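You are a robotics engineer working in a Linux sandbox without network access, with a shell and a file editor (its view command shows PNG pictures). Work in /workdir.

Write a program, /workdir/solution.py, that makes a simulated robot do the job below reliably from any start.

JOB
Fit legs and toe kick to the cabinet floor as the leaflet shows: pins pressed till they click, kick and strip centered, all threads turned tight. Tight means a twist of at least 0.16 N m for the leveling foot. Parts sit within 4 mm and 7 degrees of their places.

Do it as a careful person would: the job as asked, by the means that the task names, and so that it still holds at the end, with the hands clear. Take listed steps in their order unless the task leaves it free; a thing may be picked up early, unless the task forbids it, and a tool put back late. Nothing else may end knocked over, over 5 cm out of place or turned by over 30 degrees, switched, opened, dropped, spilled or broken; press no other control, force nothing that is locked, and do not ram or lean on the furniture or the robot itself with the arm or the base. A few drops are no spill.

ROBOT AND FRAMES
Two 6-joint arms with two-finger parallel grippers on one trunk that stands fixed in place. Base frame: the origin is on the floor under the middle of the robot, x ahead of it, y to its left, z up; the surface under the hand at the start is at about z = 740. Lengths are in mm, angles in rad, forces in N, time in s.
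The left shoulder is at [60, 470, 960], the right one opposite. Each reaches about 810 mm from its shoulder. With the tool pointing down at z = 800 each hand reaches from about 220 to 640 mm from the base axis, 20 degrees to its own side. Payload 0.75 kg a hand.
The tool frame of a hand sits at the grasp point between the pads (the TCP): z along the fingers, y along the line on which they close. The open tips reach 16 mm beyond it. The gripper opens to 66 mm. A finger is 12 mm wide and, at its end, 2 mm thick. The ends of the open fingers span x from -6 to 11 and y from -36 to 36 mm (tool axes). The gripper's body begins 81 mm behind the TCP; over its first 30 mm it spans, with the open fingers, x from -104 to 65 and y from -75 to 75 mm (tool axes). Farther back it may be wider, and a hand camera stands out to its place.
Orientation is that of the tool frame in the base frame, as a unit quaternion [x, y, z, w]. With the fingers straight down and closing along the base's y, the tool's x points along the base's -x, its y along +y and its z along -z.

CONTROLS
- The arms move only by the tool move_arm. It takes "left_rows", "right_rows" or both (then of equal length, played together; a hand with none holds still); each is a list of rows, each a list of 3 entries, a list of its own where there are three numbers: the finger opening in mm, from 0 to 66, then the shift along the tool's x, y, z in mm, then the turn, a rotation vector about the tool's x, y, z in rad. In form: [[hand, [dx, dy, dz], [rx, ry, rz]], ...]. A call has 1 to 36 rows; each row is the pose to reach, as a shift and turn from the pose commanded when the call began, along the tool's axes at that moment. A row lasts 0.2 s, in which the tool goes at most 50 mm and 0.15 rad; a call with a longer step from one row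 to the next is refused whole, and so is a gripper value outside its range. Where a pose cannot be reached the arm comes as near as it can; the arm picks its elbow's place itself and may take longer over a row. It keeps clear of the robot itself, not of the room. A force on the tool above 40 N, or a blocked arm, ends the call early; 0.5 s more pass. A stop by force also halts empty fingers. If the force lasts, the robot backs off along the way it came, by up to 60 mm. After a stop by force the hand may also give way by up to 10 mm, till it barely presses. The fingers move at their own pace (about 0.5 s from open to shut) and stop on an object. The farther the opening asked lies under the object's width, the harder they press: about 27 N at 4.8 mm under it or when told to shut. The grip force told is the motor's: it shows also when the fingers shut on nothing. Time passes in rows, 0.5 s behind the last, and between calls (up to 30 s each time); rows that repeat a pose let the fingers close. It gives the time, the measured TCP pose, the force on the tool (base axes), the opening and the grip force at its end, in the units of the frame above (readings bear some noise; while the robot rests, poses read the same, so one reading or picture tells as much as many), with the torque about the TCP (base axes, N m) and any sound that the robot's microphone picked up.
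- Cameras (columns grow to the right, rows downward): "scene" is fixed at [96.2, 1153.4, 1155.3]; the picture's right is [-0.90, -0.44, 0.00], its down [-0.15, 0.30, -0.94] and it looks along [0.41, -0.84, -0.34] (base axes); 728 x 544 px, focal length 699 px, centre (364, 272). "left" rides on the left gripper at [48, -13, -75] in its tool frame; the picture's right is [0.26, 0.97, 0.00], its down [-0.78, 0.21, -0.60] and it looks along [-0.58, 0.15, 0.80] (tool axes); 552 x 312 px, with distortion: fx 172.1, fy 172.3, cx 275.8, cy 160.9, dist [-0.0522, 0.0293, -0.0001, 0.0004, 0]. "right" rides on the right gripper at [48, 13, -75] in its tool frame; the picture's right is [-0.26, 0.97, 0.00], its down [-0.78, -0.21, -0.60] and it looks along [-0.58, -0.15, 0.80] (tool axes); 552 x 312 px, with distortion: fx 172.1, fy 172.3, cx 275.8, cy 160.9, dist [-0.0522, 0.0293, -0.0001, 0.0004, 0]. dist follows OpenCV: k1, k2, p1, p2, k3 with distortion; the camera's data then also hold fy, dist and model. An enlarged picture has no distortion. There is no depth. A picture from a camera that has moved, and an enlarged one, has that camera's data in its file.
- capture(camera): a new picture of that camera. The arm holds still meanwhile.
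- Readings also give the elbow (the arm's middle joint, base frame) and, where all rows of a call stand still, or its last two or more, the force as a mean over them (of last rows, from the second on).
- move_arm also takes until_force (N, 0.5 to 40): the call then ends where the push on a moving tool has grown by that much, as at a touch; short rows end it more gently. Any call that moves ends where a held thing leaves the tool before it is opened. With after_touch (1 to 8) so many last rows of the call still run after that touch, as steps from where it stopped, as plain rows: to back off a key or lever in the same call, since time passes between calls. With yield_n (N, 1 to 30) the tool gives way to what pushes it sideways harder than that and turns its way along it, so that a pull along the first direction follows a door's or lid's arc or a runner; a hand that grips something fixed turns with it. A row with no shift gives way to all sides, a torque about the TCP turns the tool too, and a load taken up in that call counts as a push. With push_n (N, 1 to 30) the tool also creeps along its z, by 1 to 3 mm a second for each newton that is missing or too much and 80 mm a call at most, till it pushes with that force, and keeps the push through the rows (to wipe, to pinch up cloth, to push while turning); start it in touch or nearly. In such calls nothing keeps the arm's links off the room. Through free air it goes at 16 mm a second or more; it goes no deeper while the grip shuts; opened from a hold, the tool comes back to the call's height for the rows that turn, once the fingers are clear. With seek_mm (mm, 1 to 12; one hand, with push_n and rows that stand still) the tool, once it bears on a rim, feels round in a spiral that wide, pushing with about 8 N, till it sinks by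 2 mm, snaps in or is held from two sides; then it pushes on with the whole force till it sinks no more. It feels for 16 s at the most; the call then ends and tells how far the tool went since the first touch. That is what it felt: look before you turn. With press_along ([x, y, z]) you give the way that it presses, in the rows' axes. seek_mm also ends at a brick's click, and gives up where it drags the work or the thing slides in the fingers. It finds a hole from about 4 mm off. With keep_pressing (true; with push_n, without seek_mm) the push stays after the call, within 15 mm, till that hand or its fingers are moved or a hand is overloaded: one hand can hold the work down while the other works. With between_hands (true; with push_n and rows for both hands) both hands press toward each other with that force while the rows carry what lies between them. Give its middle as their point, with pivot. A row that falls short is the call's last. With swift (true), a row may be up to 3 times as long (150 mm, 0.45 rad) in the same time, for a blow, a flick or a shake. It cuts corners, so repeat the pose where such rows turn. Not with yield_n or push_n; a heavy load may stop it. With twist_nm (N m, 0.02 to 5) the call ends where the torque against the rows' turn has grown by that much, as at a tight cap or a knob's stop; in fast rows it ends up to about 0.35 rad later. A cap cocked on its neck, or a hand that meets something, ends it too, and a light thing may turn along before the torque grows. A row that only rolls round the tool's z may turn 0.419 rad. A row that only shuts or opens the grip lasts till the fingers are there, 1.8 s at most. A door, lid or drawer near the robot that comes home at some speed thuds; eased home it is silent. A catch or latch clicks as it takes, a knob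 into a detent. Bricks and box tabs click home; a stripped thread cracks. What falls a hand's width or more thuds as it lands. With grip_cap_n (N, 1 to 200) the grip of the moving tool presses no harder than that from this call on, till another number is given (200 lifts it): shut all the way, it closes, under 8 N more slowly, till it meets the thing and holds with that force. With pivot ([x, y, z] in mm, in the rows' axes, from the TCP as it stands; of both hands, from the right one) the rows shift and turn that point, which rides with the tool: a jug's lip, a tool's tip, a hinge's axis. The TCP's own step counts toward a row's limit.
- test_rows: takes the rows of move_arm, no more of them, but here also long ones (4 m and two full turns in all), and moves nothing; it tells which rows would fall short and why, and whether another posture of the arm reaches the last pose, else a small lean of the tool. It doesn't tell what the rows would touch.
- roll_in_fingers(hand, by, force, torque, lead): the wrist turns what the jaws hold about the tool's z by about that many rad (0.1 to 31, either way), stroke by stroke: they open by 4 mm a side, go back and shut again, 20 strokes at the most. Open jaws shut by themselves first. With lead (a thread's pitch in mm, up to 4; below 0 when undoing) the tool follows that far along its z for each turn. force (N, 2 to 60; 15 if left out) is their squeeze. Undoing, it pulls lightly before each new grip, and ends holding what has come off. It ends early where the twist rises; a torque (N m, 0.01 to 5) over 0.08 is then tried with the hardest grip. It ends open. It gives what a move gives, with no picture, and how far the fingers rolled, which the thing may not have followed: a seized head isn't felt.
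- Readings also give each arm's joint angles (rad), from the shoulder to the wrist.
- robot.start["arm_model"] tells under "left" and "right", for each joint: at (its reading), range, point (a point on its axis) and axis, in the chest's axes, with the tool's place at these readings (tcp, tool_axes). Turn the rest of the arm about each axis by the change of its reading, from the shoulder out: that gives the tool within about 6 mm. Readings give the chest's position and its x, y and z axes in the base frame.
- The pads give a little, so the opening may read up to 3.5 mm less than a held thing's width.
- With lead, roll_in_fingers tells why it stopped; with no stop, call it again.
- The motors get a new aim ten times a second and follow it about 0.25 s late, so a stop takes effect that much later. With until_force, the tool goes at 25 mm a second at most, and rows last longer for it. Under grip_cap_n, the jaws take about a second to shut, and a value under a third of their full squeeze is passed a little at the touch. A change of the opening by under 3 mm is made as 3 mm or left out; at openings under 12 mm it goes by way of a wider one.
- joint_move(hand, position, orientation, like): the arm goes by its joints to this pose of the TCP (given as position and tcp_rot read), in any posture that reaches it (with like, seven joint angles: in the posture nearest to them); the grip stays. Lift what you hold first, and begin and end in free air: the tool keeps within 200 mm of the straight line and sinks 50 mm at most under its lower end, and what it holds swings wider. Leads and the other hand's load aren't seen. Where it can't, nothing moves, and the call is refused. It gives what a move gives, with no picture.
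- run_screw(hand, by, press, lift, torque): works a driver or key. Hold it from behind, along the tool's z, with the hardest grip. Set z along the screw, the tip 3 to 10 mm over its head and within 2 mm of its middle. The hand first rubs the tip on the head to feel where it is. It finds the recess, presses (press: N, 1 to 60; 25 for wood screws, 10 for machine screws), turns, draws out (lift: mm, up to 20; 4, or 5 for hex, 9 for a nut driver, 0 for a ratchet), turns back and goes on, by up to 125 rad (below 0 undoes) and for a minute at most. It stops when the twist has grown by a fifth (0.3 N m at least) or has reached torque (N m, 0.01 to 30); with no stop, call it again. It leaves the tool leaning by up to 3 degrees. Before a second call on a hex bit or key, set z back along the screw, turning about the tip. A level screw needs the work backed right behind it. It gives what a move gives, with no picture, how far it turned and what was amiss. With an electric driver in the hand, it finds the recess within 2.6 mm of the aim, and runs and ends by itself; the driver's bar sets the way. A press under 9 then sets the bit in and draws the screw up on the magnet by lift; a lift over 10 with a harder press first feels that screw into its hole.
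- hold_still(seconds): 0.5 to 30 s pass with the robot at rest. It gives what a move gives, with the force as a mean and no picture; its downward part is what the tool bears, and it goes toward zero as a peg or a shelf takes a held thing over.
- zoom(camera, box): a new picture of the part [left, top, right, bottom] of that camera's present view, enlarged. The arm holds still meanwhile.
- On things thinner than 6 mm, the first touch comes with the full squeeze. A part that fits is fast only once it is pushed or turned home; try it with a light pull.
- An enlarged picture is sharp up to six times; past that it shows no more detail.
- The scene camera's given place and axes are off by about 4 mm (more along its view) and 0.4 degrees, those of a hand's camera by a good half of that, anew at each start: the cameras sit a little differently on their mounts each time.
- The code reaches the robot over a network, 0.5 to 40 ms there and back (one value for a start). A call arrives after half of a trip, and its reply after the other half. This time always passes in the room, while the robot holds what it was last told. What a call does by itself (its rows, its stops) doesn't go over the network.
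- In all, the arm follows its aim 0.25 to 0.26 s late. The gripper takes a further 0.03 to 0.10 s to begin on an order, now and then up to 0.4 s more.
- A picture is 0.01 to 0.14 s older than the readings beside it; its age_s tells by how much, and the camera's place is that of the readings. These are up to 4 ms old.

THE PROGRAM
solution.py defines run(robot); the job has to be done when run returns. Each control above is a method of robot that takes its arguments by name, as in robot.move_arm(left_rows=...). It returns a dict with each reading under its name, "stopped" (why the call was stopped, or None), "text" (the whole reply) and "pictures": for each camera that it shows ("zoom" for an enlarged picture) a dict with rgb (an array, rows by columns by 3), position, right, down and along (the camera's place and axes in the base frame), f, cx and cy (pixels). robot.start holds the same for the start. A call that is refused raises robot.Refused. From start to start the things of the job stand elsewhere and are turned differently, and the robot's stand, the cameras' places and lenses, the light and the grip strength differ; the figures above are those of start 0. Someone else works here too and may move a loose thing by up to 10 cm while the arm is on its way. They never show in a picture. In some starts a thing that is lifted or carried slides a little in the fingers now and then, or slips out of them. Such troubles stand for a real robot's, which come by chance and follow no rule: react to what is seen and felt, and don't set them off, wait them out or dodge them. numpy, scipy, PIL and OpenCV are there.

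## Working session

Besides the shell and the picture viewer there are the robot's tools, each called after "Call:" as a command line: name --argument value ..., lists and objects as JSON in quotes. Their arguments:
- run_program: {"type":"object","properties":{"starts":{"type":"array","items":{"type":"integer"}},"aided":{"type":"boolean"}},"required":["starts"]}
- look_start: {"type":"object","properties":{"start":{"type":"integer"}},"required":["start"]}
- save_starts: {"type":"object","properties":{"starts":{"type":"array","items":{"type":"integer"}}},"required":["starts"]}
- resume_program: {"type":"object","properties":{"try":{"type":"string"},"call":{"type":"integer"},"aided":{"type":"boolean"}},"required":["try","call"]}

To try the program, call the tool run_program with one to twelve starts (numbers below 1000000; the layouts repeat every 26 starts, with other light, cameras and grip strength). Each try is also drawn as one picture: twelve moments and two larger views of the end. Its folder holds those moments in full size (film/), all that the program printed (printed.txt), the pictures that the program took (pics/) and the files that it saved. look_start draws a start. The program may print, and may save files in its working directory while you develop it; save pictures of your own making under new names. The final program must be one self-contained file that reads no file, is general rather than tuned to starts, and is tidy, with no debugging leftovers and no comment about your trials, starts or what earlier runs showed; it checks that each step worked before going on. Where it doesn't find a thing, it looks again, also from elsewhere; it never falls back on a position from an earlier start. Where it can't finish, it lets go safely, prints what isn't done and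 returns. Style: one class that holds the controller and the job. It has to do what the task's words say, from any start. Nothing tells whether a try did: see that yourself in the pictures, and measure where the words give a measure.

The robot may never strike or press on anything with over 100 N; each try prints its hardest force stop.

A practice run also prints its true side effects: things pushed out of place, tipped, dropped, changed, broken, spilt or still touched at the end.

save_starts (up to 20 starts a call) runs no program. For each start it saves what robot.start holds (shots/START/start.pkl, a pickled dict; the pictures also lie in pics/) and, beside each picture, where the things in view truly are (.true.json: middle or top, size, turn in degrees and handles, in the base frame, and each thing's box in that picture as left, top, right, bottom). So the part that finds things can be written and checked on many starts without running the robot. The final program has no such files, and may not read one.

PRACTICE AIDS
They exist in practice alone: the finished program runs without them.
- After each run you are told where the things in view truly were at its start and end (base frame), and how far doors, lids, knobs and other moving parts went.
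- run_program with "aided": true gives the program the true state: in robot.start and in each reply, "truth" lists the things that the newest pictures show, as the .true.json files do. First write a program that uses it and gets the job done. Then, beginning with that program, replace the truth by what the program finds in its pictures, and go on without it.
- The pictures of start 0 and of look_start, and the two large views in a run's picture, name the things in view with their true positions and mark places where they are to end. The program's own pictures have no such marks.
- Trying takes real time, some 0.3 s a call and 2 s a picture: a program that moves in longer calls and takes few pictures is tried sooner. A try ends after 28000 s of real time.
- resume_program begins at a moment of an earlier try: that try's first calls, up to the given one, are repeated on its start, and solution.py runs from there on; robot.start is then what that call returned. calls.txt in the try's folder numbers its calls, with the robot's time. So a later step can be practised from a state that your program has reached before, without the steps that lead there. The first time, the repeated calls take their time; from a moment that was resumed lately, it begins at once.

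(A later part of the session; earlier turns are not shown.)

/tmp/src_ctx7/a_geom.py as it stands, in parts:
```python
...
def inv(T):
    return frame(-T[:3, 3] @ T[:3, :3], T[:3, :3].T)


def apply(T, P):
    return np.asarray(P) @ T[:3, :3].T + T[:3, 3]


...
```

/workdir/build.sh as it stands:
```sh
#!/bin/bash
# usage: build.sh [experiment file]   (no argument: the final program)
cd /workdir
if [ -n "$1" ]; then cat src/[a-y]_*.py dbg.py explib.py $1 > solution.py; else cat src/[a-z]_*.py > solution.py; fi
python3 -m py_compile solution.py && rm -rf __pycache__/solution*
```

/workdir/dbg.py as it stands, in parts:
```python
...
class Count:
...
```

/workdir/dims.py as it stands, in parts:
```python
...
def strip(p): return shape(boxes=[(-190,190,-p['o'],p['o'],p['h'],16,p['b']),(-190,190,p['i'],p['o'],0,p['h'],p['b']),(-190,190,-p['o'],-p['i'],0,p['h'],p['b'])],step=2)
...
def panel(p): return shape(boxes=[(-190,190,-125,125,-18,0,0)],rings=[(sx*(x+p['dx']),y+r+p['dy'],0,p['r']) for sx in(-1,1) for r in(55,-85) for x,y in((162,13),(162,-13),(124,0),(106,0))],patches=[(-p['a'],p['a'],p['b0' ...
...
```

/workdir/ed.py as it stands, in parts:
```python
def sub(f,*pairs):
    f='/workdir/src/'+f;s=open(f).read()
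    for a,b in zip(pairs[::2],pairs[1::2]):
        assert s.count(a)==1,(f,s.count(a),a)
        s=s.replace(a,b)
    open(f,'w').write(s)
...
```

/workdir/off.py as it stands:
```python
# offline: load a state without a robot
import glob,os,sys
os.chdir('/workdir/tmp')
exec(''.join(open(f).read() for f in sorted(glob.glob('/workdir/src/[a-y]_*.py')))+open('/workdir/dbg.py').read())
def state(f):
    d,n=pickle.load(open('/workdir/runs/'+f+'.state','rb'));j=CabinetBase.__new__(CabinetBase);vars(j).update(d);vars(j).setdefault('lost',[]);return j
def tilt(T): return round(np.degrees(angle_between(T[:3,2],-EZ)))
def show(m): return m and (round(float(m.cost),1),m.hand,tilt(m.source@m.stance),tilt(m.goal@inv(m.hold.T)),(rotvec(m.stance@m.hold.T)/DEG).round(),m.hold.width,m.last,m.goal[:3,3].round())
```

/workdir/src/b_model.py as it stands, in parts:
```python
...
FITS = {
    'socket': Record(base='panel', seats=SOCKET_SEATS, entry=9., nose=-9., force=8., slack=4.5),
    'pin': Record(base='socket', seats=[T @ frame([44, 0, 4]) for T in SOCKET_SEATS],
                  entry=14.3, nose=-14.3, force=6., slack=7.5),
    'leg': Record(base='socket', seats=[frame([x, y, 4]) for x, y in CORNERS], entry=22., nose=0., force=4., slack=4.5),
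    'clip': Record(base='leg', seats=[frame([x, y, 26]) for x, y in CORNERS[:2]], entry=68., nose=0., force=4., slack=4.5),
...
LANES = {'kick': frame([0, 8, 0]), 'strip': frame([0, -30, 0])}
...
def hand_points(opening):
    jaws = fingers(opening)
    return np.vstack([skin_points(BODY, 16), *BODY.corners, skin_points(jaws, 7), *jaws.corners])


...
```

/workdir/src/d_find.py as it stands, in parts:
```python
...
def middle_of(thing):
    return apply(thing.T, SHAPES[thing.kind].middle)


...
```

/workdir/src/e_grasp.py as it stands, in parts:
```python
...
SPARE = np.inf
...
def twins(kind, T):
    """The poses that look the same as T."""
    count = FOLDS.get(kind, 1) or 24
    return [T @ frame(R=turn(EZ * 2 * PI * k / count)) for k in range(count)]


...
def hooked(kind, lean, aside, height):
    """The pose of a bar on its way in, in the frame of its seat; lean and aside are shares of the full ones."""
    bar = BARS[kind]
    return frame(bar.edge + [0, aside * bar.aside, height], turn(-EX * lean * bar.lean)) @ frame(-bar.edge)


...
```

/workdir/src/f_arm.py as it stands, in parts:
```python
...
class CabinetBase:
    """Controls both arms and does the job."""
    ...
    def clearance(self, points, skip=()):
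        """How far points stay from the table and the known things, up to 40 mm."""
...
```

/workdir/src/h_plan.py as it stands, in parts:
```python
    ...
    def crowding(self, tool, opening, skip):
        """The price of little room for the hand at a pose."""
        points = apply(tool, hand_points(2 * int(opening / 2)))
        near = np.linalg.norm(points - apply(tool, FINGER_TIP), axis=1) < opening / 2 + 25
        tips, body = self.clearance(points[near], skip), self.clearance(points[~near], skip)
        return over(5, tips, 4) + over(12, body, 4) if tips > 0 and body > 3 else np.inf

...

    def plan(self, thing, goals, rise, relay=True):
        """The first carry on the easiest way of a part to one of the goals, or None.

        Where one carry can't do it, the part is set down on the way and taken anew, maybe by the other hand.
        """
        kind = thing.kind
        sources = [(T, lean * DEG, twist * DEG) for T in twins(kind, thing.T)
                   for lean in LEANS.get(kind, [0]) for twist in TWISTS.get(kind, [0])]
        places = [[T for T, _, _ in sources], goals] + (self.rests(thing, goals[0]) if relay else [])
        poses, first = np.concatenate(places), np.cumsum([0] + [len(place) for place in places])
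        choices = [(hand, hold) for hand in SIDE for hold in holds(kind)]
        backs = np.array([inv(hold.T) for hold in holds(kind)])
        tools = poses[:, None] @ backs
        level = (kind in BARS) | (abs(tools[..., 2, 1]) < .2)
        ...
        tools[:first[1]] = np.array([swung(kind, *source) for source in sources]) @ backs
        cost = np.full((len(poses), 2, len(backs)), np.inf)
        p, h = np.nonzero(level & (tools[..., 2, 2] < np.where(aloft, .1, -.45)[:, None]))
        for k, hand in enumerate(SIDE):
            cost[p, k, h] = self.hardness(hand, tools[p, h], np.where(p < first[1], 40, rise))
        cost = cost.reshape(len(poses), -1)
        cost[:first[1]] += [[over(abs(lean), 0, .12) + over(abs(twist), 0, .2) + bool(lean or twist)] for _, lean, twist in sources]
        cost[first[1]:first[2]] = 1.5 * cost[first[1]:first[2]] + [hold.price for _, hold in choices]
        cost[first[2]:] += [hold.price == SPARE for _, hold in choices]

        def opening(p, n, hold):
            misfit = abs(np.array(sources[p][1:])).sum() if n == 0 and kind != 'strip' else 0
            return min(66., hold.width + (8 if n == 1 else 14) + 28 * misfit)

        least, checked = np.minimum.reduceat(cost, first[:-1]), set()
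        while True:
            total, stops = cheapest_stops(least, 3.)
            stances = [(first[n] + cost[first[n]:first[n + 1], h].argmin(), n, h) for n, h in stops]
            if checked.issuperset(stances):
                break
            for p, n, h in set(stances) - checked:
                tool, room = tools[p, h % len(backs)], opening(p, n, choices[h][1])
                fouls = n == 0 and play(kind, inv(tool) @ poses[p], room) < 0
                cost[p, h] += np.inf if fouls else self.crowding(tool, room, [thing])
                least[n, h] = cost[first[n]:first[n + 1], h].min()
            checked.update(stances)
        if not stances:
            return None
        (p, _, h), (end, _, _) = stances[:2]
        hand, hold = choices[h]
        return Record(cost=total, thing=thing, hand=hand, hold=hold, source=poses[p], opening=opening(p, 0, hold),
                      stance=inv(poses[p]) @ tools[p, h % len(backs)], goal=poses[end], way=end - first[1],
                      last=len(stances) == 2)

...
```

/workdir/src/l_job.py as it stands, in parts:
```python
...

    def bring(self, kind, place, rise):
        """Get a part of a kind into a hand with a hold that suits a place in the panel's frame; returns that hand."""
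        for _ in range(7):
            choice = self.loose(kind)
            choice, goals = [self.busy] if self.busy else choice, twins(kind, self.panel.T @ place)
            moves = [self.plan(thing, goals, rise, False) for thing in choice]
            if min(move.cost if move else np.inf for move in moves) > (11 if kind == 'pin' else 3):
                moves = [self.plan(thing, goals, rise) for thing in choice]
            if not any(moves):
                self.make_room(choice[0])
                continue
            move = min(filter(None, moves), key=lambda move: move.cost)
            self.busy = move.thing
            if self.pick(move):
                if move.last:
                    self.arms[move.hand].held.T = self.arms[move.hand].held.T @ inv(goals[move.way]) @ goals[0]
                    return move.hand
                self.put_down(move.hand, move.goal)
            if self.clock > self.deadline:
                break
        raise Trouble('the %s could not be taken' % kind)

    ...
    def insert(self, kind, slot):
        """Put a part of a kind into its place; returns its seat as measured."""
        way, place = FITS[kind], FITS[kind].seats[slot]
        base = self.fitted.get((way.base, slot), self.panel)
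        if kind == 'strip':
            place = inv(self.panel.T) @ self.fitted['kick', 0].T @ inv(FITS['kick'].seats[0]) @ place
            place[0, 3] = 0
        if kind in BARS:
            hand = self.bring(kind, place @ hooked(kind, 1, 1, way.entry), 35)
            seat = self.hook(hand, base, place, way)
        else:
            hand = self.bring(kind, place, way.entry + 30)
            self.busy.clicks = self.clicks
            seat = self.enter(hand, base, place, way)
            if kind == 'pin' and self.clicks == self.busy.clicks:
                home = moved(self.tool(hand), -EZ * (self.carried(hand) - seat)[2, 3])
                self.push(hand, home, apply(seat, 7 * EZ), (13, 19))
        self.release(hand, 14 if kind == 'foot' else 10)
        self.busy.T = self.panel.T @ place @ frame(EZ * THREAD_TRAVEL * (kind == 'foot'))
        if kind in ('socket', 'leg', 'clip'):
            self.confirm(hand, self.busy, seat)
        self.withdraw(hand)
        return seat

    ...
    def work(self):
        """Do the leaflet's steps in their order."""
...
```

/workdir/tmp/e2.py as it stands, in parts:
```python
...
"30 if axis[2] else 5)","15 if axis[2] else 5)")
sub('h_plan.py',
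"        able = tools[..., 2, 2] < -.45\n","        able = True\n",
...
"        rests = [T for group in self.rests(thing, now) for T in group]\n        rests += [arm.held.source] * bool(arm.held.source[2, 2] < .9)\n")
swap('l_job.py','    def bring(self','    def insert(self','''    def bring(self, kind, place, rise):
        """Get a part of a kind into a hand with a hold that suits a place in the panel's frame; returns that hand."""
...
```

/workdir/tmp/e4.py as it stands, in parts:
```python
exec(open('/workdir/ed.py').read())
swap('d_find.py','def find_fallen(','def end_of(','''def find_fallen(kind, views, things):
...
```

```bash
cd /workdir; cat src/g_look.py; cat dbg.py explib.py
```

```text
    # ------------------------------------------------------------ looking

    def snap(self, hand, box):
        """An enlarged picture of a part of the hand camera's view."""
        arm = self.arms[hand]
        view = make_view(self.robot.zoom(camera=hand, box=[float(b) for b in box])['pictures']['zoom'])
        arm.read = view.given @ inv(arm.given_mount)
        arm.q = inverse(hand, arm.read)
        view.hand, view.q, view.width = hand, arm.q, int(round(arm.width))
        self.locate(view)
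        return view

    def locate(self, view):
        """Give a view its camera pose, as far as the arm's errors are known by now."""
        view.tool = self.pose_at(view.hand, view.q)
        view.T = view.tool @ self.arms[view.hand].mount
        view.screens = [(fingers(view.width, 1.5), view.tool)]
        view.white = self.arms[view.hand].white

    def look(self, hand, points, margin=10.):
        """A picture enlarged around world points, with a margin in mm."""
        return self.snap(hand, box_around(self.arms[hand].lens, self.tool(hand) @ self.arms[hand].mount, points, margin))

    def look_across(self, points, margin=10.):
        """A picture of the fixed camera, enlarged around world points."""
        box = box_around(self.scene, self.scene.T, points, margin)
        view = make_view(self.robot.zoom(camera='scene', box=box)['pictures']['zoom'])
        view.T = self.scene.T @ inv(self.scene.given) @ view.given
        view.screens = [(part, self.tool(hand)) for hand, arm in self.arms.items() for part in (fingers(int(arm.width), 1.5), BODY)]
        return view

    def align_scene(self):
        """Correct the fixed camera's pose by where it sees the panel."""
        view = self.look_across(apply(self.panel.T, part_points('panel')), 25)
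        others = screens_of(t for t in self.things if t is not self.panel)
        shifts = square(24, 24, 3) @ view.T[:3, :3].T
        start = best_votes('panel', [self.panel.T], [view], shifts, 3, others)[0][1]
        found = fit(SHAPES['panel'], self.panel.T, spread(10, .6), [view], others, 6, start)
        if found.score > .35:
            self.scene.T = self.panel.T @ inv(found.T) @ self.scene.T

    def viewpoint(self, hand, aim, reach, R):
        """The tool pose with axes R from which aim shows just above the finger tips, reach away."""
        sight = R @ unit([-.2, .08 * SIDE[hand], 1])
        return frame(aim - sight * reach - R @ self.arms[hand].mount[:3, 3], R)

    def overlook(self, hand, aim, reach=330., yaw=0., tilt=0., roll=0.):
        """Go to look down on a point, leaning more where the arm is short, and take a wide picture."""
        away = np.asarray(aim) - shoulder(hand)
        outward = np.cross(unit(away * [1, 1, 0]), EZ)
        for lean in np.array([0, 8, 16, 24, 32, 40, -10, -20]) * DEG:
            goal = self.viewpoint(hand, aim, reach, turn(outward * lean) @ pointing(yaw, tilt, roll))
            if self.joints_for(hand, goal) is not None and self.clearance(apply(goal, self.bulk(hand))) > 25:
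                self.travel(hand, goal)
                size = self.arms[hand].lens.size
                return self.snap(hand, size[[0, 1, 0, 1]] * [.24, 0, .76, .52])
        return None

    # ------------------------------------------------------------ calibration

    def measure_fingers(self, hand):
        """Fix the camera's place on the hand by where it sees the finger tips."""
        arm = self.arms[hand]
        view = self.look(hand, apply(self.tool(hand), [[0, -36, 8], [0, 36, 8]]), 14)
        view.T, view.screens = arm.given_mount, []
        model, prior = finger_tips(arm.width), spread(2.5, .2, lever=FINGER_TIP)
        tips = max((fit(model, frame(), prior, [view], blur=9, start=frame([x, y, 0]))
                    for x in (-2.5, 0, 2.5) for y in (-2.5, 0, 2.5)), key=lambda found: found.score)
        if tips.score > .6:
            arm.mount = arm.finger_mount = moved(arm.given_mount, FINGER_TIP - apply(tips.T, FINGER_TIP))
        return tips.score > .6

    def panel_guesses(self, view):
        """Poses of the panel that would explain a blue label in the view."""
        r, g, b = np.moveaxis(smoothed(view) + 1, 2, 0)
        blue = cv2.morphologyEx(((b > 1.15 * r) & (b > .95 * g)).astype(np.uint8), cv2.MORPH_CLOSE, np.ones((3, 3)))
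        for contour in cv2.findContours(blue, cv2.RETR_EXTERNAL, cv2.CHAIN_APPROX_NONE)[0]:
            middle, size, angle = cv2.minAreaRect(on_plane(view, contour[:, 0], PANEL_TOP)[:, :2].astype(np.float32))
            if 95 < max(size) < 175 and 10 < min(size) < 34:
                for half in (0, PI):
                    R = turn(EZ * (angle * DEG + half + (size[0] < size[1]) * PI / 2))
                    yield frame([*middle, PANEL_TOP], R) @ frame([0, -62, 0])

    def sight_panel(self, view):
        """Find the panel in a view however wrong the arm reads, and learn the arm's errors from it."""
        panel, loose = SHAPES['panel'], spread(40, 8)
        best = fit(panel, self.panel.T, loose, [view], blur=12) if self.panel else Record(score=0)
        for guess in self.panel_guesses(view):
            for tilt in np.array([(0, 0), (4, 0), (-4, 0), (0, 4), (0, -4), (5, 5), (-5, 5), (5, -5), (-5, -5)]) * DEG:
                if best.score < .62:
                    start = nudged(guess @ frame([0, 62, 0]), np.r_[0, 0, 0, tilt, 0]) @ frame([0, -62, 0])
                    best = max(best, fit(panel, start, loose, [view], blur=14), key=lambda found: found.score)
        if best.score < .55 or best.seen < 120:
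            return False
        if self.panel is None:
            self.panel = Record(kind='panel', T=upright(best.T, PANEL_TOP), fitted=True)
            self.things.append(self.panel)
        noise = best.cov + spread(.5, .07, lever=view.T[:3, 3] - best.T[:3, 3])
        self.sightings.append((view.hand, view.q, inv(view.T) @ best.T, np.linalg.cholesky(np.linalg.inv(noise)).T))
        self.solve_errors()
        return True

    def solve_errors(self):
        """The joint errors, camera turns and panel pose that best explain all sightings of the panel."""
        scale = np.r_[np.r_[2, 2, 2, 4, 4, 4, np.full(6, .5), np.full(6, .25), np.full(3, .25)] * DEG, .15, .15, .3]
        tips, panel = frame(FINGER_TIP), self.panel.T

        def unpack(x):
            for arm, part in zip(self.arms.values(), x[3:].reshape(2, -1) * scale):
                arm.error = part[:18]
                arm.mount = tips @ frame(part[21:], turn(part[18:21])) @ inv(tips) @ arm.finger_mount
            self.panel.T = nudged(panel, np.r_[x[:2], 0, 0, 0, x[2] * DEG])

        def misfit(x):
            unpack(x)
            return np.concatenate([x[3:]] + [
                weight @ gap(self.pose_at(hand, q) @ self.arms[hand].mount @ seen, self.panel.T)
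                for hand, q, seen, weight in self.sightings])

        unpack(least_squares(misfit, np.zeros(3 + 2 * len(scale)), loss='soft_l1', f_scale=2., max_nfev=15).x)

    def calibrate(self, hand):
        """Look at the panel from several postures; returns the views."""
        side, views, good = SIDE[hand], [], 0
        for aim in ((430, 130), (380, 60), (380, 220), (480, 130), (330, 130), (430, -40), (430, 320)):
            if self.panel is None:
                views.append(self.overlook(hand, [*aim, TABLE], 350, -.6 * side))
                if views[-1] and not self.sight_panel(views[-1]):
                    self.sight_panel(self.snap(hand, [0, 0, *self.arms[hand].lens.size]))
        if self.panel is None:
            raise Trouble('the panel was not found')
        for yaw, tilt, roll, reach in ((-50, 0, 0, 330), (5, 10, -22, 300), (-110, 18, 12, 300), (-165, -10, 20, 300),
                                       (-70, -15, 0, 300), (-30, 25, 15, 320), (-90, 5, -15, 330), (-10, 0, 0, 330)):
            if good < 5:
                aim = self.panel.T[:3, 3] + [15, 20 * side, 0]
                views.append(self.overlook(hand, aim, reach, yaw * DEG * side, tilt * DEG, roll * DEG * side))
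                good += bool(views[-1]) and self.sight_panel(views[-1])
        if good < 3:
            raise Trouble('the %s hand could not be calibrated' % hand)
        return [view for view in views if view]

    def sweep(self, hand, spots):
        views = [self.overlook(hand, [*spot, TABLE]) for spot in spots]
        return [view for view in views if view]

    def survey(self):
        """Calibrate both arms, take pictures of the whole table and find the things on it."""
        views = []
        self.things = [thing for thing in self.things if thing.kind in ('platform', 'panel')]
        self.park('right')
        for hand, spots in SWEEPS.items():
            for yaw, y in ((0, 420), (-1, 300), (-.5, 150)):
                self.overlook(hand, [400, y * SIDE[hand], TABLE], yaw=yaw * SIDE[hand])
                if self.measure_fingers(hand):
                    break
            self.set_fingers(hand, 0)
            own = self.calibrate(hand) + self.sweep(hand, spots)
            self.park(hand)
            self.arms[hand].white = table_colour(own, self.panel.T)
            views += own
        for view in views:
            self.locate(view)
        for kind in ('kick', 'strip', 'block'):
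            bar = find_bar(kind, views, screens_of(self.things), TABLE + 6 * (kind == 'kick'))
            if bar.score > .45:
                self.things.append(bar)
                if kind == 'kick':
                    self.things.append(Record(kind='stand', T=moved(bar.T, -6 * EZ), fitted=False))
                    self.things.append(find_leaflet(views, bar.T[:3, 3], screens_of(self.things)))
        for kind in ('pin', 'socket', 'foot', 'clip', 'leg'):
            self.things += find_parts(kind, views, self.things, LOOKS[kind][0])
        self.align_scene()

    def forget(self, thing):
        """Note that a part is no longer where it was."""
        self.things = [other for other in self.things if other is not thing]
        self.lost.append(thing)

    def loose(self, kind):
        """The parts of a kind that are still to be fitted, after searching for whatever is missing."""
        if not any(thing.kind == kind and not thing.fitted for thing in self.things + self.lost):
            self.lost.append(Record(kind=kind, T=self.panel.T, fitted=False))
        while self.lost:
            self.rediscover(self.lost[0])
            self.lost.pop(0)
        return [thing for thing in self.things if thing.kind == kind and not thing.fitted]

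    def rediscover(self, thing):
        """Look for a part around where it last was, then all over the table."""
        kind, place = thing.kind, middle_of(thing)
        near = 'left' if place[1] > 0 else 'right'
        ghosts = [a for a in self.vacant if a.kind == kind and sum(norm(middle_of(a) - middle_of(b)) < 15 for b in self.vacant) > 1]
        views, best = [], Record(score=0.)
        rounds = [(near, place[:2] + np.array([(55, 0), (-55, 0)])),
                  (near, place[:2] + np.array([(130, 90), (130, -90), (-110, 90), (-110, -90)])),
                  *((hand, [*SWEEPS[hand], (430, 130), (310, 130)]) for hand in sorted(SIDE, key=near.__ne__))]
        for (hand, spots), enough in zip(rounds, (.55, .5, .5, .42)):
            self.park(OTHER[hand])
            self.arms[hand].opening = 0.
            views += self.sweep(hand, spots)
            if kind in BARS:
                found = [find_fallen(kind, views, self.things)]
            else:
                found = (part for downs, panel in ((None, None), (DOWNS[kind], None), (DOWNS[kind], self.panel))
                         for part in find_parts(kind, views, self.things + ghosts, 1, downs, panel))
            for part in found:
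                best = max(best, part, key=lambda part: part.score)
                if best.score > .6:
                    break
            if best.score > enough + .1 * (kind in BARS):
                thing.T = best.T
                self.things.append(thing)
                return
        raise Trouble('a %s was not found' % kind)

    def follow_panel(self, hand):
        """Find the panel again, and move the parts that are fitted to it along."""
        arm, shape = self.arms[hand], SHAPES['panel']
        for aside, yaw in ((0, -50), (90, 0), (-90, -90)):
            view = self.overlook(hand, self.panel.T[:3, 3] + aside * EY, 350, yaw * DEG * SIDE[hand])
            if view is None:
                continue
            if arm.held:
                view.screens.append((SHAPES[arm.held.thing.kind], self.carried(hand)))
            poses = [self.panel.T @ frame(R=turn(EZ * a * DEG)) for a in range(-24, 25, 3)]
            fits = []
            for T in [self.panel.T, *(T for _, T in best_votes('panel', poses, [view], square(110, 110, 5), 5)[:3])]:
                parts = [(s, T @ inv(self.panel.T) @ P) for s, P in screens_of(self.fitted.values())]
                fits.append(fit(shape, T, slide(8, 3), [view], parts, 8))
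            found = max(fits, key=lambda found: found.score * min(found.seen, 150))
            if found.score > .5 and found.seen > 80:
                change = upright(found.T, PANEL_TOP) @ inv(self.panel.T)
                for thing in (self.panel, *self.fitted.values()):
                    thing.T = change @ thing.T
                return
        raise Trouble('the panel was not found again')


import sys, pickle, time, os, traceback, glob
np.set_printoptions(suppress=True,precision=1,linewidth=220)
_t0=time.time();_log=open('log.txt','a');_n=[0]
def log(*a):
    print(f'[{time.time()-_t0:4.0f} #{_n[0]}]',*[round(x,2) if isinstance(x,float) else x for x in a],file=_log,flush=True)
def slim(v): return dict(rgb=np.clip(v.raw,0,255).astype(np.uint8),f=v.f,cx=v.centre[0]+.5,cy=v.centre[1]+.5,T=v.T,tool=v.tool,hand=v.hand,q=v.q,width=v.width)
_mv=make_view
def make_view(p):
    v=_mv(p);v.raw=p['rgb'];v.n=_n[0];return v
CAP=[1500]
class Count:
    def __init__(s,r): s._r=r
    def __getattr__(s,k):
        a=getattr(s._r,k)
        if k in('start','Refused'): return a
        def f(**kw):
            if _n[0]>CAP[0]: log('CAP');print('call cap');raise SystemExit
            _n[0]+=1;r=a(**kw)
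            if k not in('zoom','capture'):
                t=r['text'];extra=[l for l in t.split('\n') if not l.startswith(('left_','right_','chest','clock','left joints','right joints','stops so far'))]
                if extra: log('TEXT',k,' | '.join(extra)[:400])
                print(_n[0],k,{a:b for a,b in kw.items() if 'rows' not in a},r.get('clock'),r['stopped'],' | '.join(extra)[:700],file=open('replies.txt','a'))
            return r
        return f
def g6(A,B): return gap(A,B)*[1,1,1,57.3,57.3,57.3]
def save(j,name):
    pickle.dump(({k:v for k,v in vars(j).items() if k not in('robot','mishaps') and not callable(v)},_n[0]),open(f'{name}.state','wb'));log('STATE',name)
def restore(robot,f):
    d,n=pickle.load(open('/workdir/runs/'+f+'.state','rb'));j=CabinetBase.__new__(CabinetBase);vars(j).update(d);j.robot=Count(robot);_n[0]=n;j.mishaps=(Trouble,ValueError,robot.Refused)
    if not hasattr(j,'clicks'):
        j.clicks=0;j.fitted={(t.kind,t.slot):t for t in j.things if hasattr(t,'slot')}
        for (k,s),t in j.fitted.items(): t.T=j.panel.T@FITS[k].seats[s]
        for a in j.arms.values():
            a.synced=True
            if a.held: a.held.score=0;a.held.hold.pinch=apply(a.held.hold.T,a.held.hold.point)
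    if not hasattr(j,'vacant'): j.vacant=[]
    for k,v in (('lost',[]),('clock',0),('deadline',1e9),('busy',None)): vars(j).setdefault(k,v)
    c=j.clicks;j.note(robot.start);j.clicks=c
    if not hasattr(j,'scene'): j.scene=lens_of(pickle.load(open('/workdir/shots/'+f.split('start')[1].split('/')[0]+'/start.pkl','rb'))['pictures']['scene'])
    return j
def overlay(view,items,name,screens=()):
    im=(255*(np.clip(view.rgb,0,255)/255)**.6).astype(np.uint8);im=cv2.resize(im,None,fx=1.5,fy=1.5,interpolation=cv2.INTER_CUBIC)
    for s,T,col in items:
        P=visible_edges(view,s,T,screens)[0]
        for (u,v) in (project(view,P)[0]+.5)*1.5-.5: cv2.circle(im,(int(u*16),int(v*16)),12,col,-1,cv2.LINE_AA,4)
    os.makedirs('ov',exist_ok=True);cv2.imwrite(f'ov/{view.n:04d}_{name}.jpg',im[...,::-1])
_fit=fit;SHOW=[False]
def fit(s,T0,prior,views,screens=(),blur=4.,start=None):
    r=_fit(s,T0,prior,views,screens,blur,start)
    if SHOW[0] and len(views)==1 and hasattr(views[0],'n') and sys._getframe(1).f_code.co_name not in('agree','find_near','<genexpr>','sight_panel') and sys._getframe(2).f_code.co_name!='<genexpr>':
        if SHOW[0]>1: pickle.dump((_n[0],[k for k in SHAPES if SHAPES[k] is s],T0,prior,dict(rgb=views[0].raw,f=views[0].f,cx=views[0].centre[0]+.5,cy=views[0].centre[1]+.5),views[0].T,views[0].screens,screens,blur,r.T),open('fits.pkl','ab'))
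        k=[k for k in SHAPES if SHAPES[k] is s];k=k[0] if k else 'x'
        overlay(views[0],[(s,T0,(255,0,0)),(s,r.T,(0,255,0))],k,screens);log('  fit',k,float(r.score),int(r.seen),g6(r.T,T0),'sd',np.round(np.sqrt(np.diag(r.cov))*[1,1,1,57.3,57.3,57.3]*10).astype(int))
    return r
def traced(name,show=lambda a,r:r):
    f=getattr(CabinetBase,name)
    def g(self,*a,**k):
        r=f(self,*a,**k);log(name,*show(self,a,r));return r
    setattr(CabinetBase,name,g)
traced('settle',lambda j,a,r:(r,'trim',(j.arms[a[0]].trim*1e3).round()))
traced('rediscover',lambda j,a,r:(a[0].kind,middle_of(a[0])))
_send=CabinetBase.send
def _s(self,hand,poses,**o):
    r=_send(self,hand,poses,**o);a=self.arms[hand]
    pickle.dump((_n[0],hand,[inverse(hand,p) for p in poses],a.q,a.force,a.torque,r,bool(o)),open('moves.pkl','ab'));return r
CabinetBase.send=_s

def logged(name,pre=None,post=None):
    f=getattr(CabinetBase,name)
    def g(self,*a,**k):
        if pre: pre(self,*a)
        try: r=f(self,*a,**k)
        except Exception as e:
            if not hasattr(e,'told'): e.told=1;log('TROUBLE',repr(e),' < '.join(f'{x.name}:{x.lineno}' for x in traceback.extract_tb(e.__traceback__)[::-1] if x.name!='g'))
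            raise
        if post: post(self,r,*a)
        return r
    setattr(CabinetBase,name,g)
def _tilt(T): return int(round(np.degrees(angle_between(T[:3,2],-EZ))))
logged('pick',lambda j,m:log('PICK',m.thing.kind,middle_of(m.thing).round(),m.hand,'cost',float(m.cost),'last',m.last,'tilt',_tilt(m.source@m.stance),_tilt(m.goal@inv(m.hold.T)),'swing',(rotvec(m.stance@m.hold.T)/DEG).round(),'w',m.hold.width,'to',m.goal[:3,3].round()))
logged('peck',None,lambda j,r,h,seat,entry,nose,aside:log('  peck',r,aside[:2],apply(inv(seat)@j.carried(h),nose)-nose-entry*EZ))
logged('sink',None,lambda j,r,h,seat,level,f:log('  sink',level,float(r),g6(j.carried(h),seat),j.arms[h].force))
logged('trace',None,lambda j,r,h,P,*a:log('  trace',len(P),g6(j.tool(h),P[-1]),'twist',float(j.arms[h].torque@j.tool(h)[:3,2]),'F',j.arms[h].force))
logged('sight_bar',None,lambda j,r,b:log('BAR',r,g6(inv(j.panel.T)@b.T,FITS[b.kind].seats[0])))
logged('shift',None,lambda j,r,h,seat,l:log('  shift',g6(inv(seat)@j.carried(h),frame(EZ*l))))
logged('stroke_for',None,lambda j,r,*a:log('stroke',r[0],len(r[1]),_tilt(r[1][0])))
logged('follow_panel',lambda j,h:log('follow_panel',j.panel.T[:3,3]),lambda j,r,h:log('  ->',j.panel.T[:3,3],heading(j.panel.T)/DEG))
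logged('recover',lambda j:log('RECOVER',[(h,a.width,bool(a.held)) for h,a in j.arms.items()]))
def _sv(j,r):
    import resource
    log('THINGS',' '.join('%s:%.2f'%(t.kind,t.score) for t in j.things if hasattr(t,'score')),'MB',resource.getrusage(resource.RUSAGE_SELF).ru_maxrss//1024);save(j,'survey');SHOW[0]=1
logged('survey',None,_sv)
logged('complete',lambda j,k,s:log('STEP',k,s),lambda j,r,k,s:(log('DONE',k,s,'clock',j.arms['left'].reply['clock']),save(j,k+str(s))))
for _k in('insert','press','tighten','centre','park'): logged(_k)
logged('push',None,lambda j,r,h,tool,pt:log('  push',j.clicks,g6(j.tool(h),tool)[:3],j.arms[h].force))
logged('lay_aside',lambda j,h:log('ASIDE',j.arms[h].held.thing.kind))
def rest_of(j,skip=()):
    try:
        for kind,way in FITS.items():
            for slot in range(len(way.seats)):
                if (kind,slot) not in j.fitted and (kind,slot) not in skip and kind not in skip: j.complete(kind,slot)
    except j.mishaps as e: print('Stopped',e)
    for h in SIDE: j.park(h)
_tw=CabinetBase.twist
def _t(j,h):
    r=_tw(j,h)
    if sys._getframe(1).f_code.co_name=='wring': log('  wring',float(r),j.arms[h].width,j.arms[h].reply[h+'_grasp_force'])
    return r
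CabinetBase.twist=_t
def fresh(robot,run='032'):
    for f in glob.glob('/workdir/shots/*/start.pkl'):
        s=pickle.load(open(f,'rb'))
        if norm(np.array(s['left_position'])-robot.start['left_position'])<.5 and norm(np.array(s['right_position'])-robot.start['right_position'])<.5:
            n=f.split('/')[-2];break
    j=restore(robot,'%s_start%s/survey'%('032' if int(n)<13 else '035',n));j.n=int(n);j.busy=None;_n[0]=0;SHOW[0]=1
    for a in j.arms.values(): a.synced=False;a.command=a.read;a.trim*=0;a.opening=66.
    return j
def shot(j,name,cam='scene'):
    cv2.imwrite(name+'.png',np.asarray(j.robot.capture(camera=cam)['pictures'][cam]['rgb'],np.uint8)[...,::-1])

def keep_views(views,name):
    pickle.dump([{k:(v.raw if k=='rgb' else x) for k,x in vars(v).items() if k not in('raw','token')} for v in views],open(name+'.views','wb'))
_sw=CabinetBase.sweep
def _sweep(j,hand,spots):
    v=_sw(j,hand,spots)
    if sys._getframe(1).f_code.co_name!='survey': keep_views(v,'sweep%04d'%_n[0]);save(j,'sweep%04d'%_n[0])
    return v
CabinetBase.sweep=_sweep
logged('make_room',lambda j,t:log('MAKE ROOM',t.kind))
```

```bash
cd /workdir; cat > /tmp/e1.py <<'EOF'
exec(open('/workdir/ed.py').read())
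sub('h_plan.py','def plan(self, thing, goals, rise, relay=True):','def plan(self, thing, goals, rise, relay=True, onward=None):',
 '''taken anew, maybe by the other hand.
''','''taken anew, maybe by the other hand.
        onward is the motion that follows at the goal, for which the hand needs room as well.
''',
 '''                cost[p, h] += np.inf if fouls else self.crowding(tool, room, [thing])
''','''                cost[p, h] += np.inf if fouls else self.crowding(tool, room, [thing])
                if n == 1 and onward is not None:
                    cost[p, h] += 2 * self.crowding(onward @ tool, room, [thing])
''')
sub('l_job.py','def bring(self, kind, place, rise):','def bring(self, kind, place, rise, onward=None):',
 'self.plan(thing, goals, rise, False) for','self.plan(thing, goals, rise, False, onward) for',
 'self.plan(thing, goals, rise) for','self.plan(thing, goals, rise, True, onward) for',
 '''            hand = self.bring(kind, place @ hooked(kind, 1, 1, way.entry), 35)
''','''            start = place @ hooked(kind, 1, 1, way.entry)
            hand = self.bring(kind, start, 35, self.panel.T @ place @ inv(self.panel.T @ start) if kind == 'kick' else None)
''')
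EOF
cat ed.py; python3 /tmp/e1.py
cat > t21.py <<'EOF'
exec(open('/workdir/off.py').read())
for st in ['035_start%d'%n for n in range(13,23)]+['032_start%d'%n for n in (0,1,2,3,4,5,6,7,9,10)]:
    j=state(st+'/survey')
    j.things=[t for t in j.things if t.kind not in('socket','pin','leg','clip','foot')]+[Record(kind=k,T=j.panel.T@s,fitted=True) for k in ('socket','pin','leg','clip','foot') for s in FITS[k].seats]
    kick=[t for t in j.things if t.kind=='kick'][0];strip=[t for t in j.things if t.kind=='strip'][0]
    if middle_of(strip)[0]<middle_of(kick)[0]: strip.T=j.panel.T@LANES['strip']
    H=hooked('kick',1,1,24.8);S=j.panel.T@FITS['kick'].seats[0];goals=twins('kick',S@H);on=S@inv(S@H)
    t0=time.time()
    m=j.plan(kick,goals,35,False,on)
    d=m and round(m.cost,1)
    if not m or m.cost>3: m=j.plan(kick,goals,35,True,on)
    if not m: print(st,None);continue
    out=[st[4:],middle_of(kick)[:2].round(),'direct',d,show(m)[:5],m.hold.point,m.last]
    if not m.last:
        kick.T=m.goal;m=j.plan(kick,goals,35,False,on);out+=[kick.T[:3,3].round(),show(m)[:4],m.hold.point]
    print(*out,'clear',round(j.clearance(apply(on@m.goal@inv(m.hold.T),hand_points(22)),[kick]),1),'t',round(time.time()-t0,1))
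EOF
python3 t21.py
```

```text
def sub(f,*pairs):
    f='/workdir/src/'+f;s=open(f).read()
    for a,b in zip(pairs[::2],pairs[1::2]):
        assert s.count(a)==1,(f,s.count(a),a)
        s=s.replace(a,b)
    open(f,'w').write(s)
def between(f,a,b):
    s=open('/workdir/src/'+f).read();i=s.index(a);return s[i:s.index(b,i)] if b else s[i:]
def swap(f,a,b,new):
    sub(f,between(f,a,b),new)
start13 [592.  38.] direct 9.1 (9.1, 'left', 28, 29, array([-12.,   0.,  -0.])) (20, 0, 35) True clear 12.3 t 0.7
start14 [686.  64.] direct None (23.7, 'left', 45, 40, array([-22.,  -0.,   0.])) (40, 0, 63) False [600. 175. 740.] (3.0, 'left', 25, 29) (20, 0, 35) clear 12.3 t 0.6
start15 [646. 125.] direct 10.7 (10.7, 'left', 28, 29, array([-14.,  -0.,   0.])) (20, 0, 35) True clear 12.3 t 0.5
start16 [634.  56.] direct 19.9 (17.2, 'left', 39, 35, array([-18.,   0.,  -0.])) (40, 0, 63) False [450. 425. 740.] (0.6, 'left', 5, 16) (0, 0, 35) clear 40.0 t 0.6
start17 [682. 118.] direct 21.8 (18.4, 'left', 41, 40, array([-12.,  -0.,  -0.])) (40, 0, 63) False [600. 225. 740.] (5.5, 'left', 25, 29) (20, 0, 35) clear 12.3 t 0.7
start18 [644.  66.] direct 19.6 (17.9, 'left', 38, 35, array([-16.,   0.,   0.])) (40, 0, 63) False [625. 400. 740.] (2.8, 'left', 25, 29) (0, 0, 35) clear 25.6 t 0.7
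start19 [657. 118.] direct 14.9 (13.2, 'left', 33, 30, array([-14.,  -0.,  -0.])) (40, 0, 63) False [625. 450. 740.] (1.1, 'left', 15, 21) (0, 0, 35) clear 39.4 t 0.7
start20 [690. 201.] direct 14.8 (13.0, 'left', 29, 25, array([-16.,   0.,  -0.])) (40, 0, 45) False [450. 475. 740.] (0.5, 'left', 5, 16) (0, 0, 35) clear 40.0 t 0.7
start21 [673. 205.] direct 8.2 (8.2, 'left', 28, 29, array([-12.,   0.,  -0.])) (20, 0, 35) True clear 12.3 t 0.5
start22 [652. 103.] direct 15.2 (12.6, 'left', 37, 35, array([-12.,  -0.,  -0.])) (40, 0, 63) False [600. 425. 740.] (0.9, 'left', 10, 18) (0, 0, 35) clear 40.0 t 0.6
start0 [648. 124.] direct 8.9 (8.7, 'left', 31, 30, array([-8.,  0.,  0.])) (40, 0, 63) False [450. 475. 740.] (0.5, 'left', 5, 16) (0, 0, 35) clear 40.0 t 0.7
start1 [649. 186.] direct 7.9 (7.9, 'left', 23, 25, array([-12.,  -0.,   0.])) (20, 0, 35) True clear 18.7 t 0.5
start2 [632. 132.] direct 6.9 (6.9, 'left', 27, 29, array([-10.,  -0.,  -0.])) (20, 0, 35) True clear 12.3 t 0.5
start3 [656.  90.] direct 19.2 (18.0, 'left', 38, 35, array([-16.,  -0.,  -0.])) (40, 0, 63) False [600. 375. 740.] (2.5, 'left', 25, 29) (0, 0, 35) clear 25.6 t 0.7
start4 [626. 227.] direct 3.1 (3.1, 'left', 12, 18, array([-6.,  0.,  0.])) (0, 0, 35) True clear 19.3 t 0.4
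start5 [639. 110.] direct 10.2 (10.2, 'left', 28, 29, array([-14.,  -0.,   0.])) (20, 0, 35) True clear 12.3 t 0.5
start6 [642. 191.] direct 5.3 (5.3, 'left', 21, 25, array([-8., -0., -0.])) (20, 0, 35) True clear 18.7 t 0.5
start7 [586. 145.] direct 2.4 (2.4, 'left', 20, 25, array([ 0.,  0., -0.])) (20, 0, 35) True clear 18.7 t 0.1
start9 [663. 152.] direct 16.0 (14.4, 'left', 27, 20, array([-18.,   0.,   0.])) (40, 0, 45) False [450. 425. 740.] (0.6, 'left', 5, 16) (0, 0, 35) clear 40.0 t 0.8
start10 [612. 176.] direct 3.9 (3.9, 'left', 17, 21, array([8., 0., 0.])) (0, 0, 35) True clear 39.4 t 0.4
```

```bash
cd /workdir; cat > /tmp/e1.py <<'EOF'
exec(open('/workdir/ed.py').read())
sub('h_plan.py',"cost[first[2]:] += [hold.price == SPARE for _, hold in choices]","cost[first[2]:] += [1 if hold.price == SPARE else hold.price for _, hold in choices]")
EOF
python3 /tmp/e1.py; python3 t21.py
```

```text
start13 [592.  38.] direct 9.1 (9.1, 'left', 28, 29, array([-12.,   0.,  -0.])) (20, 0, 35) True clear 12.3 t 0.7
start14 [686.  64.] direct None (34.2, 'left', 45, 40, array([-22.,  -0.,   0.])) (40, 0, 63) False [600. 225. 740.] (3.0, 'left', 25, 29) (20, 0, 35) clear 12.3 t 0.6
start15 [646. 125.] direct 10.7 (10.7, 'left', 28, 29, array([-14.,  -0.,   0.])) (20, 0, 35) True clear 12.3 t 0.5
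start16 [634.  56.] direct 19.9 (19.9, 'left', 29, 25, array([-22.,  -0.,   0.])) (40, 0, 45) True clear 12.1 t 0.6
start17 [682. 118.] direct 21.8 (21.8, 'left', 37, 33, array([-22.,  -0.,  -0.])) (20, 0, 45) True clear 9.3 t 0.6
start18 [644.  66.] direct 19.6 (19.6, 'left', 29, 25, array([-22.,   0.,   0.])) (40, 0, 45) True clear 12.1 t 0.5
start19 [657. 118.] direct 14.9 (14.9, 'left', 25, 25, array([-16.,  -0.,   0.])) (40, 0, 45) True clear 12.1 t 0.6
start20 [690. 201.] direct 14.8 (14.8, 'left', 25, 25, array([-16.,   0.,   0.])) (40, 0, 45) True clear 12.1 t 0.7
start21 [673. 205.] direct 8.2 (8.2, 'left', 28, 29, array([-12.,   0.,  -0.])) (20, 0, 35) True clear 12.3 t 0.5
start22 [652. 103.] direct 15.2 (15.2, 'left', 25, 25, array([-16.,  -0.,   0.])) (40, 0, 45) True clear 12.1 t 0.6
start0 [648. 124.] direct 8.9 (8.9, 'left', 28, 29, array([-12.,  -0.,  -0.])) (20, 0, 35) True clear 12.3 t 0.5
start1 [649. 186.] direct 7.9 (7.9, 'left', 23, 25, array([-12.,  -0.,   0.])) (20, 0, 35) True clear 18.7 t 0.5
start2 [632. 132.] direct 6.9 (6.9, 'left', 27, 29, array([-10.,  -0.,  -0.])) (20, 0, 35) True clear 12.3 t 0.5
start3 [656.  90.] direct 19.2 (19.2, 'left', 28, 25, array([-20.,  -0.,  -0.])) (40, 0, 45) True clear 12.1 t 0.5
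start4 [626. 227.] direct 3.1 (3.1, 'left', 12, 18, array([-6.,  0.,  0.])) (0, 0, 35) True clear 19.3 t 0.4
start5 [639. 110.] direct 10.2 (10.2, 'left', 28, 29, array([-14.,  -0.,   0.])) (20, 0, 35) True clear 12.3 t 0.5
start6 [642. 191.] direct 5.3 (5.3, 'left', 21, 25, array([-8., -0., -0.])) (20, 0, 35) True clear 18.7 t 0.5
start7 [586. 145.] direct 2.4 (2.4, 'left', 20, 25, array([ 0.,  0., -0.])) (20, 0, 35) True clear 18.7 t 0.1
start9 [663. 152.] direct 16.0 (16.0, 'left', 27, 25, array([-18.,   0.,   0.])) (40, 0, 45) True clear 12.1 t 0.8
start10 [612. 176.] direct 3.9 (3.9, 'left', 17, 21, array([8., 0., 0.])) (0, 0, 35) True clear 39.4 t 0.4
```

```bash
cd /workdir; cat > exp.py <<'EOF'
def run(robot): CabinetBase(Count(robot)).work()
EOF
./build.sh exp.py; rm -rf /tmp/src_ctx9; cp -r src /tmp/src_ctx9; df -h /workdir | tail -1; du -sh runs
```

```text
/dev/vda        252G  4.1G   78G   6% /
2.7G	runs
```

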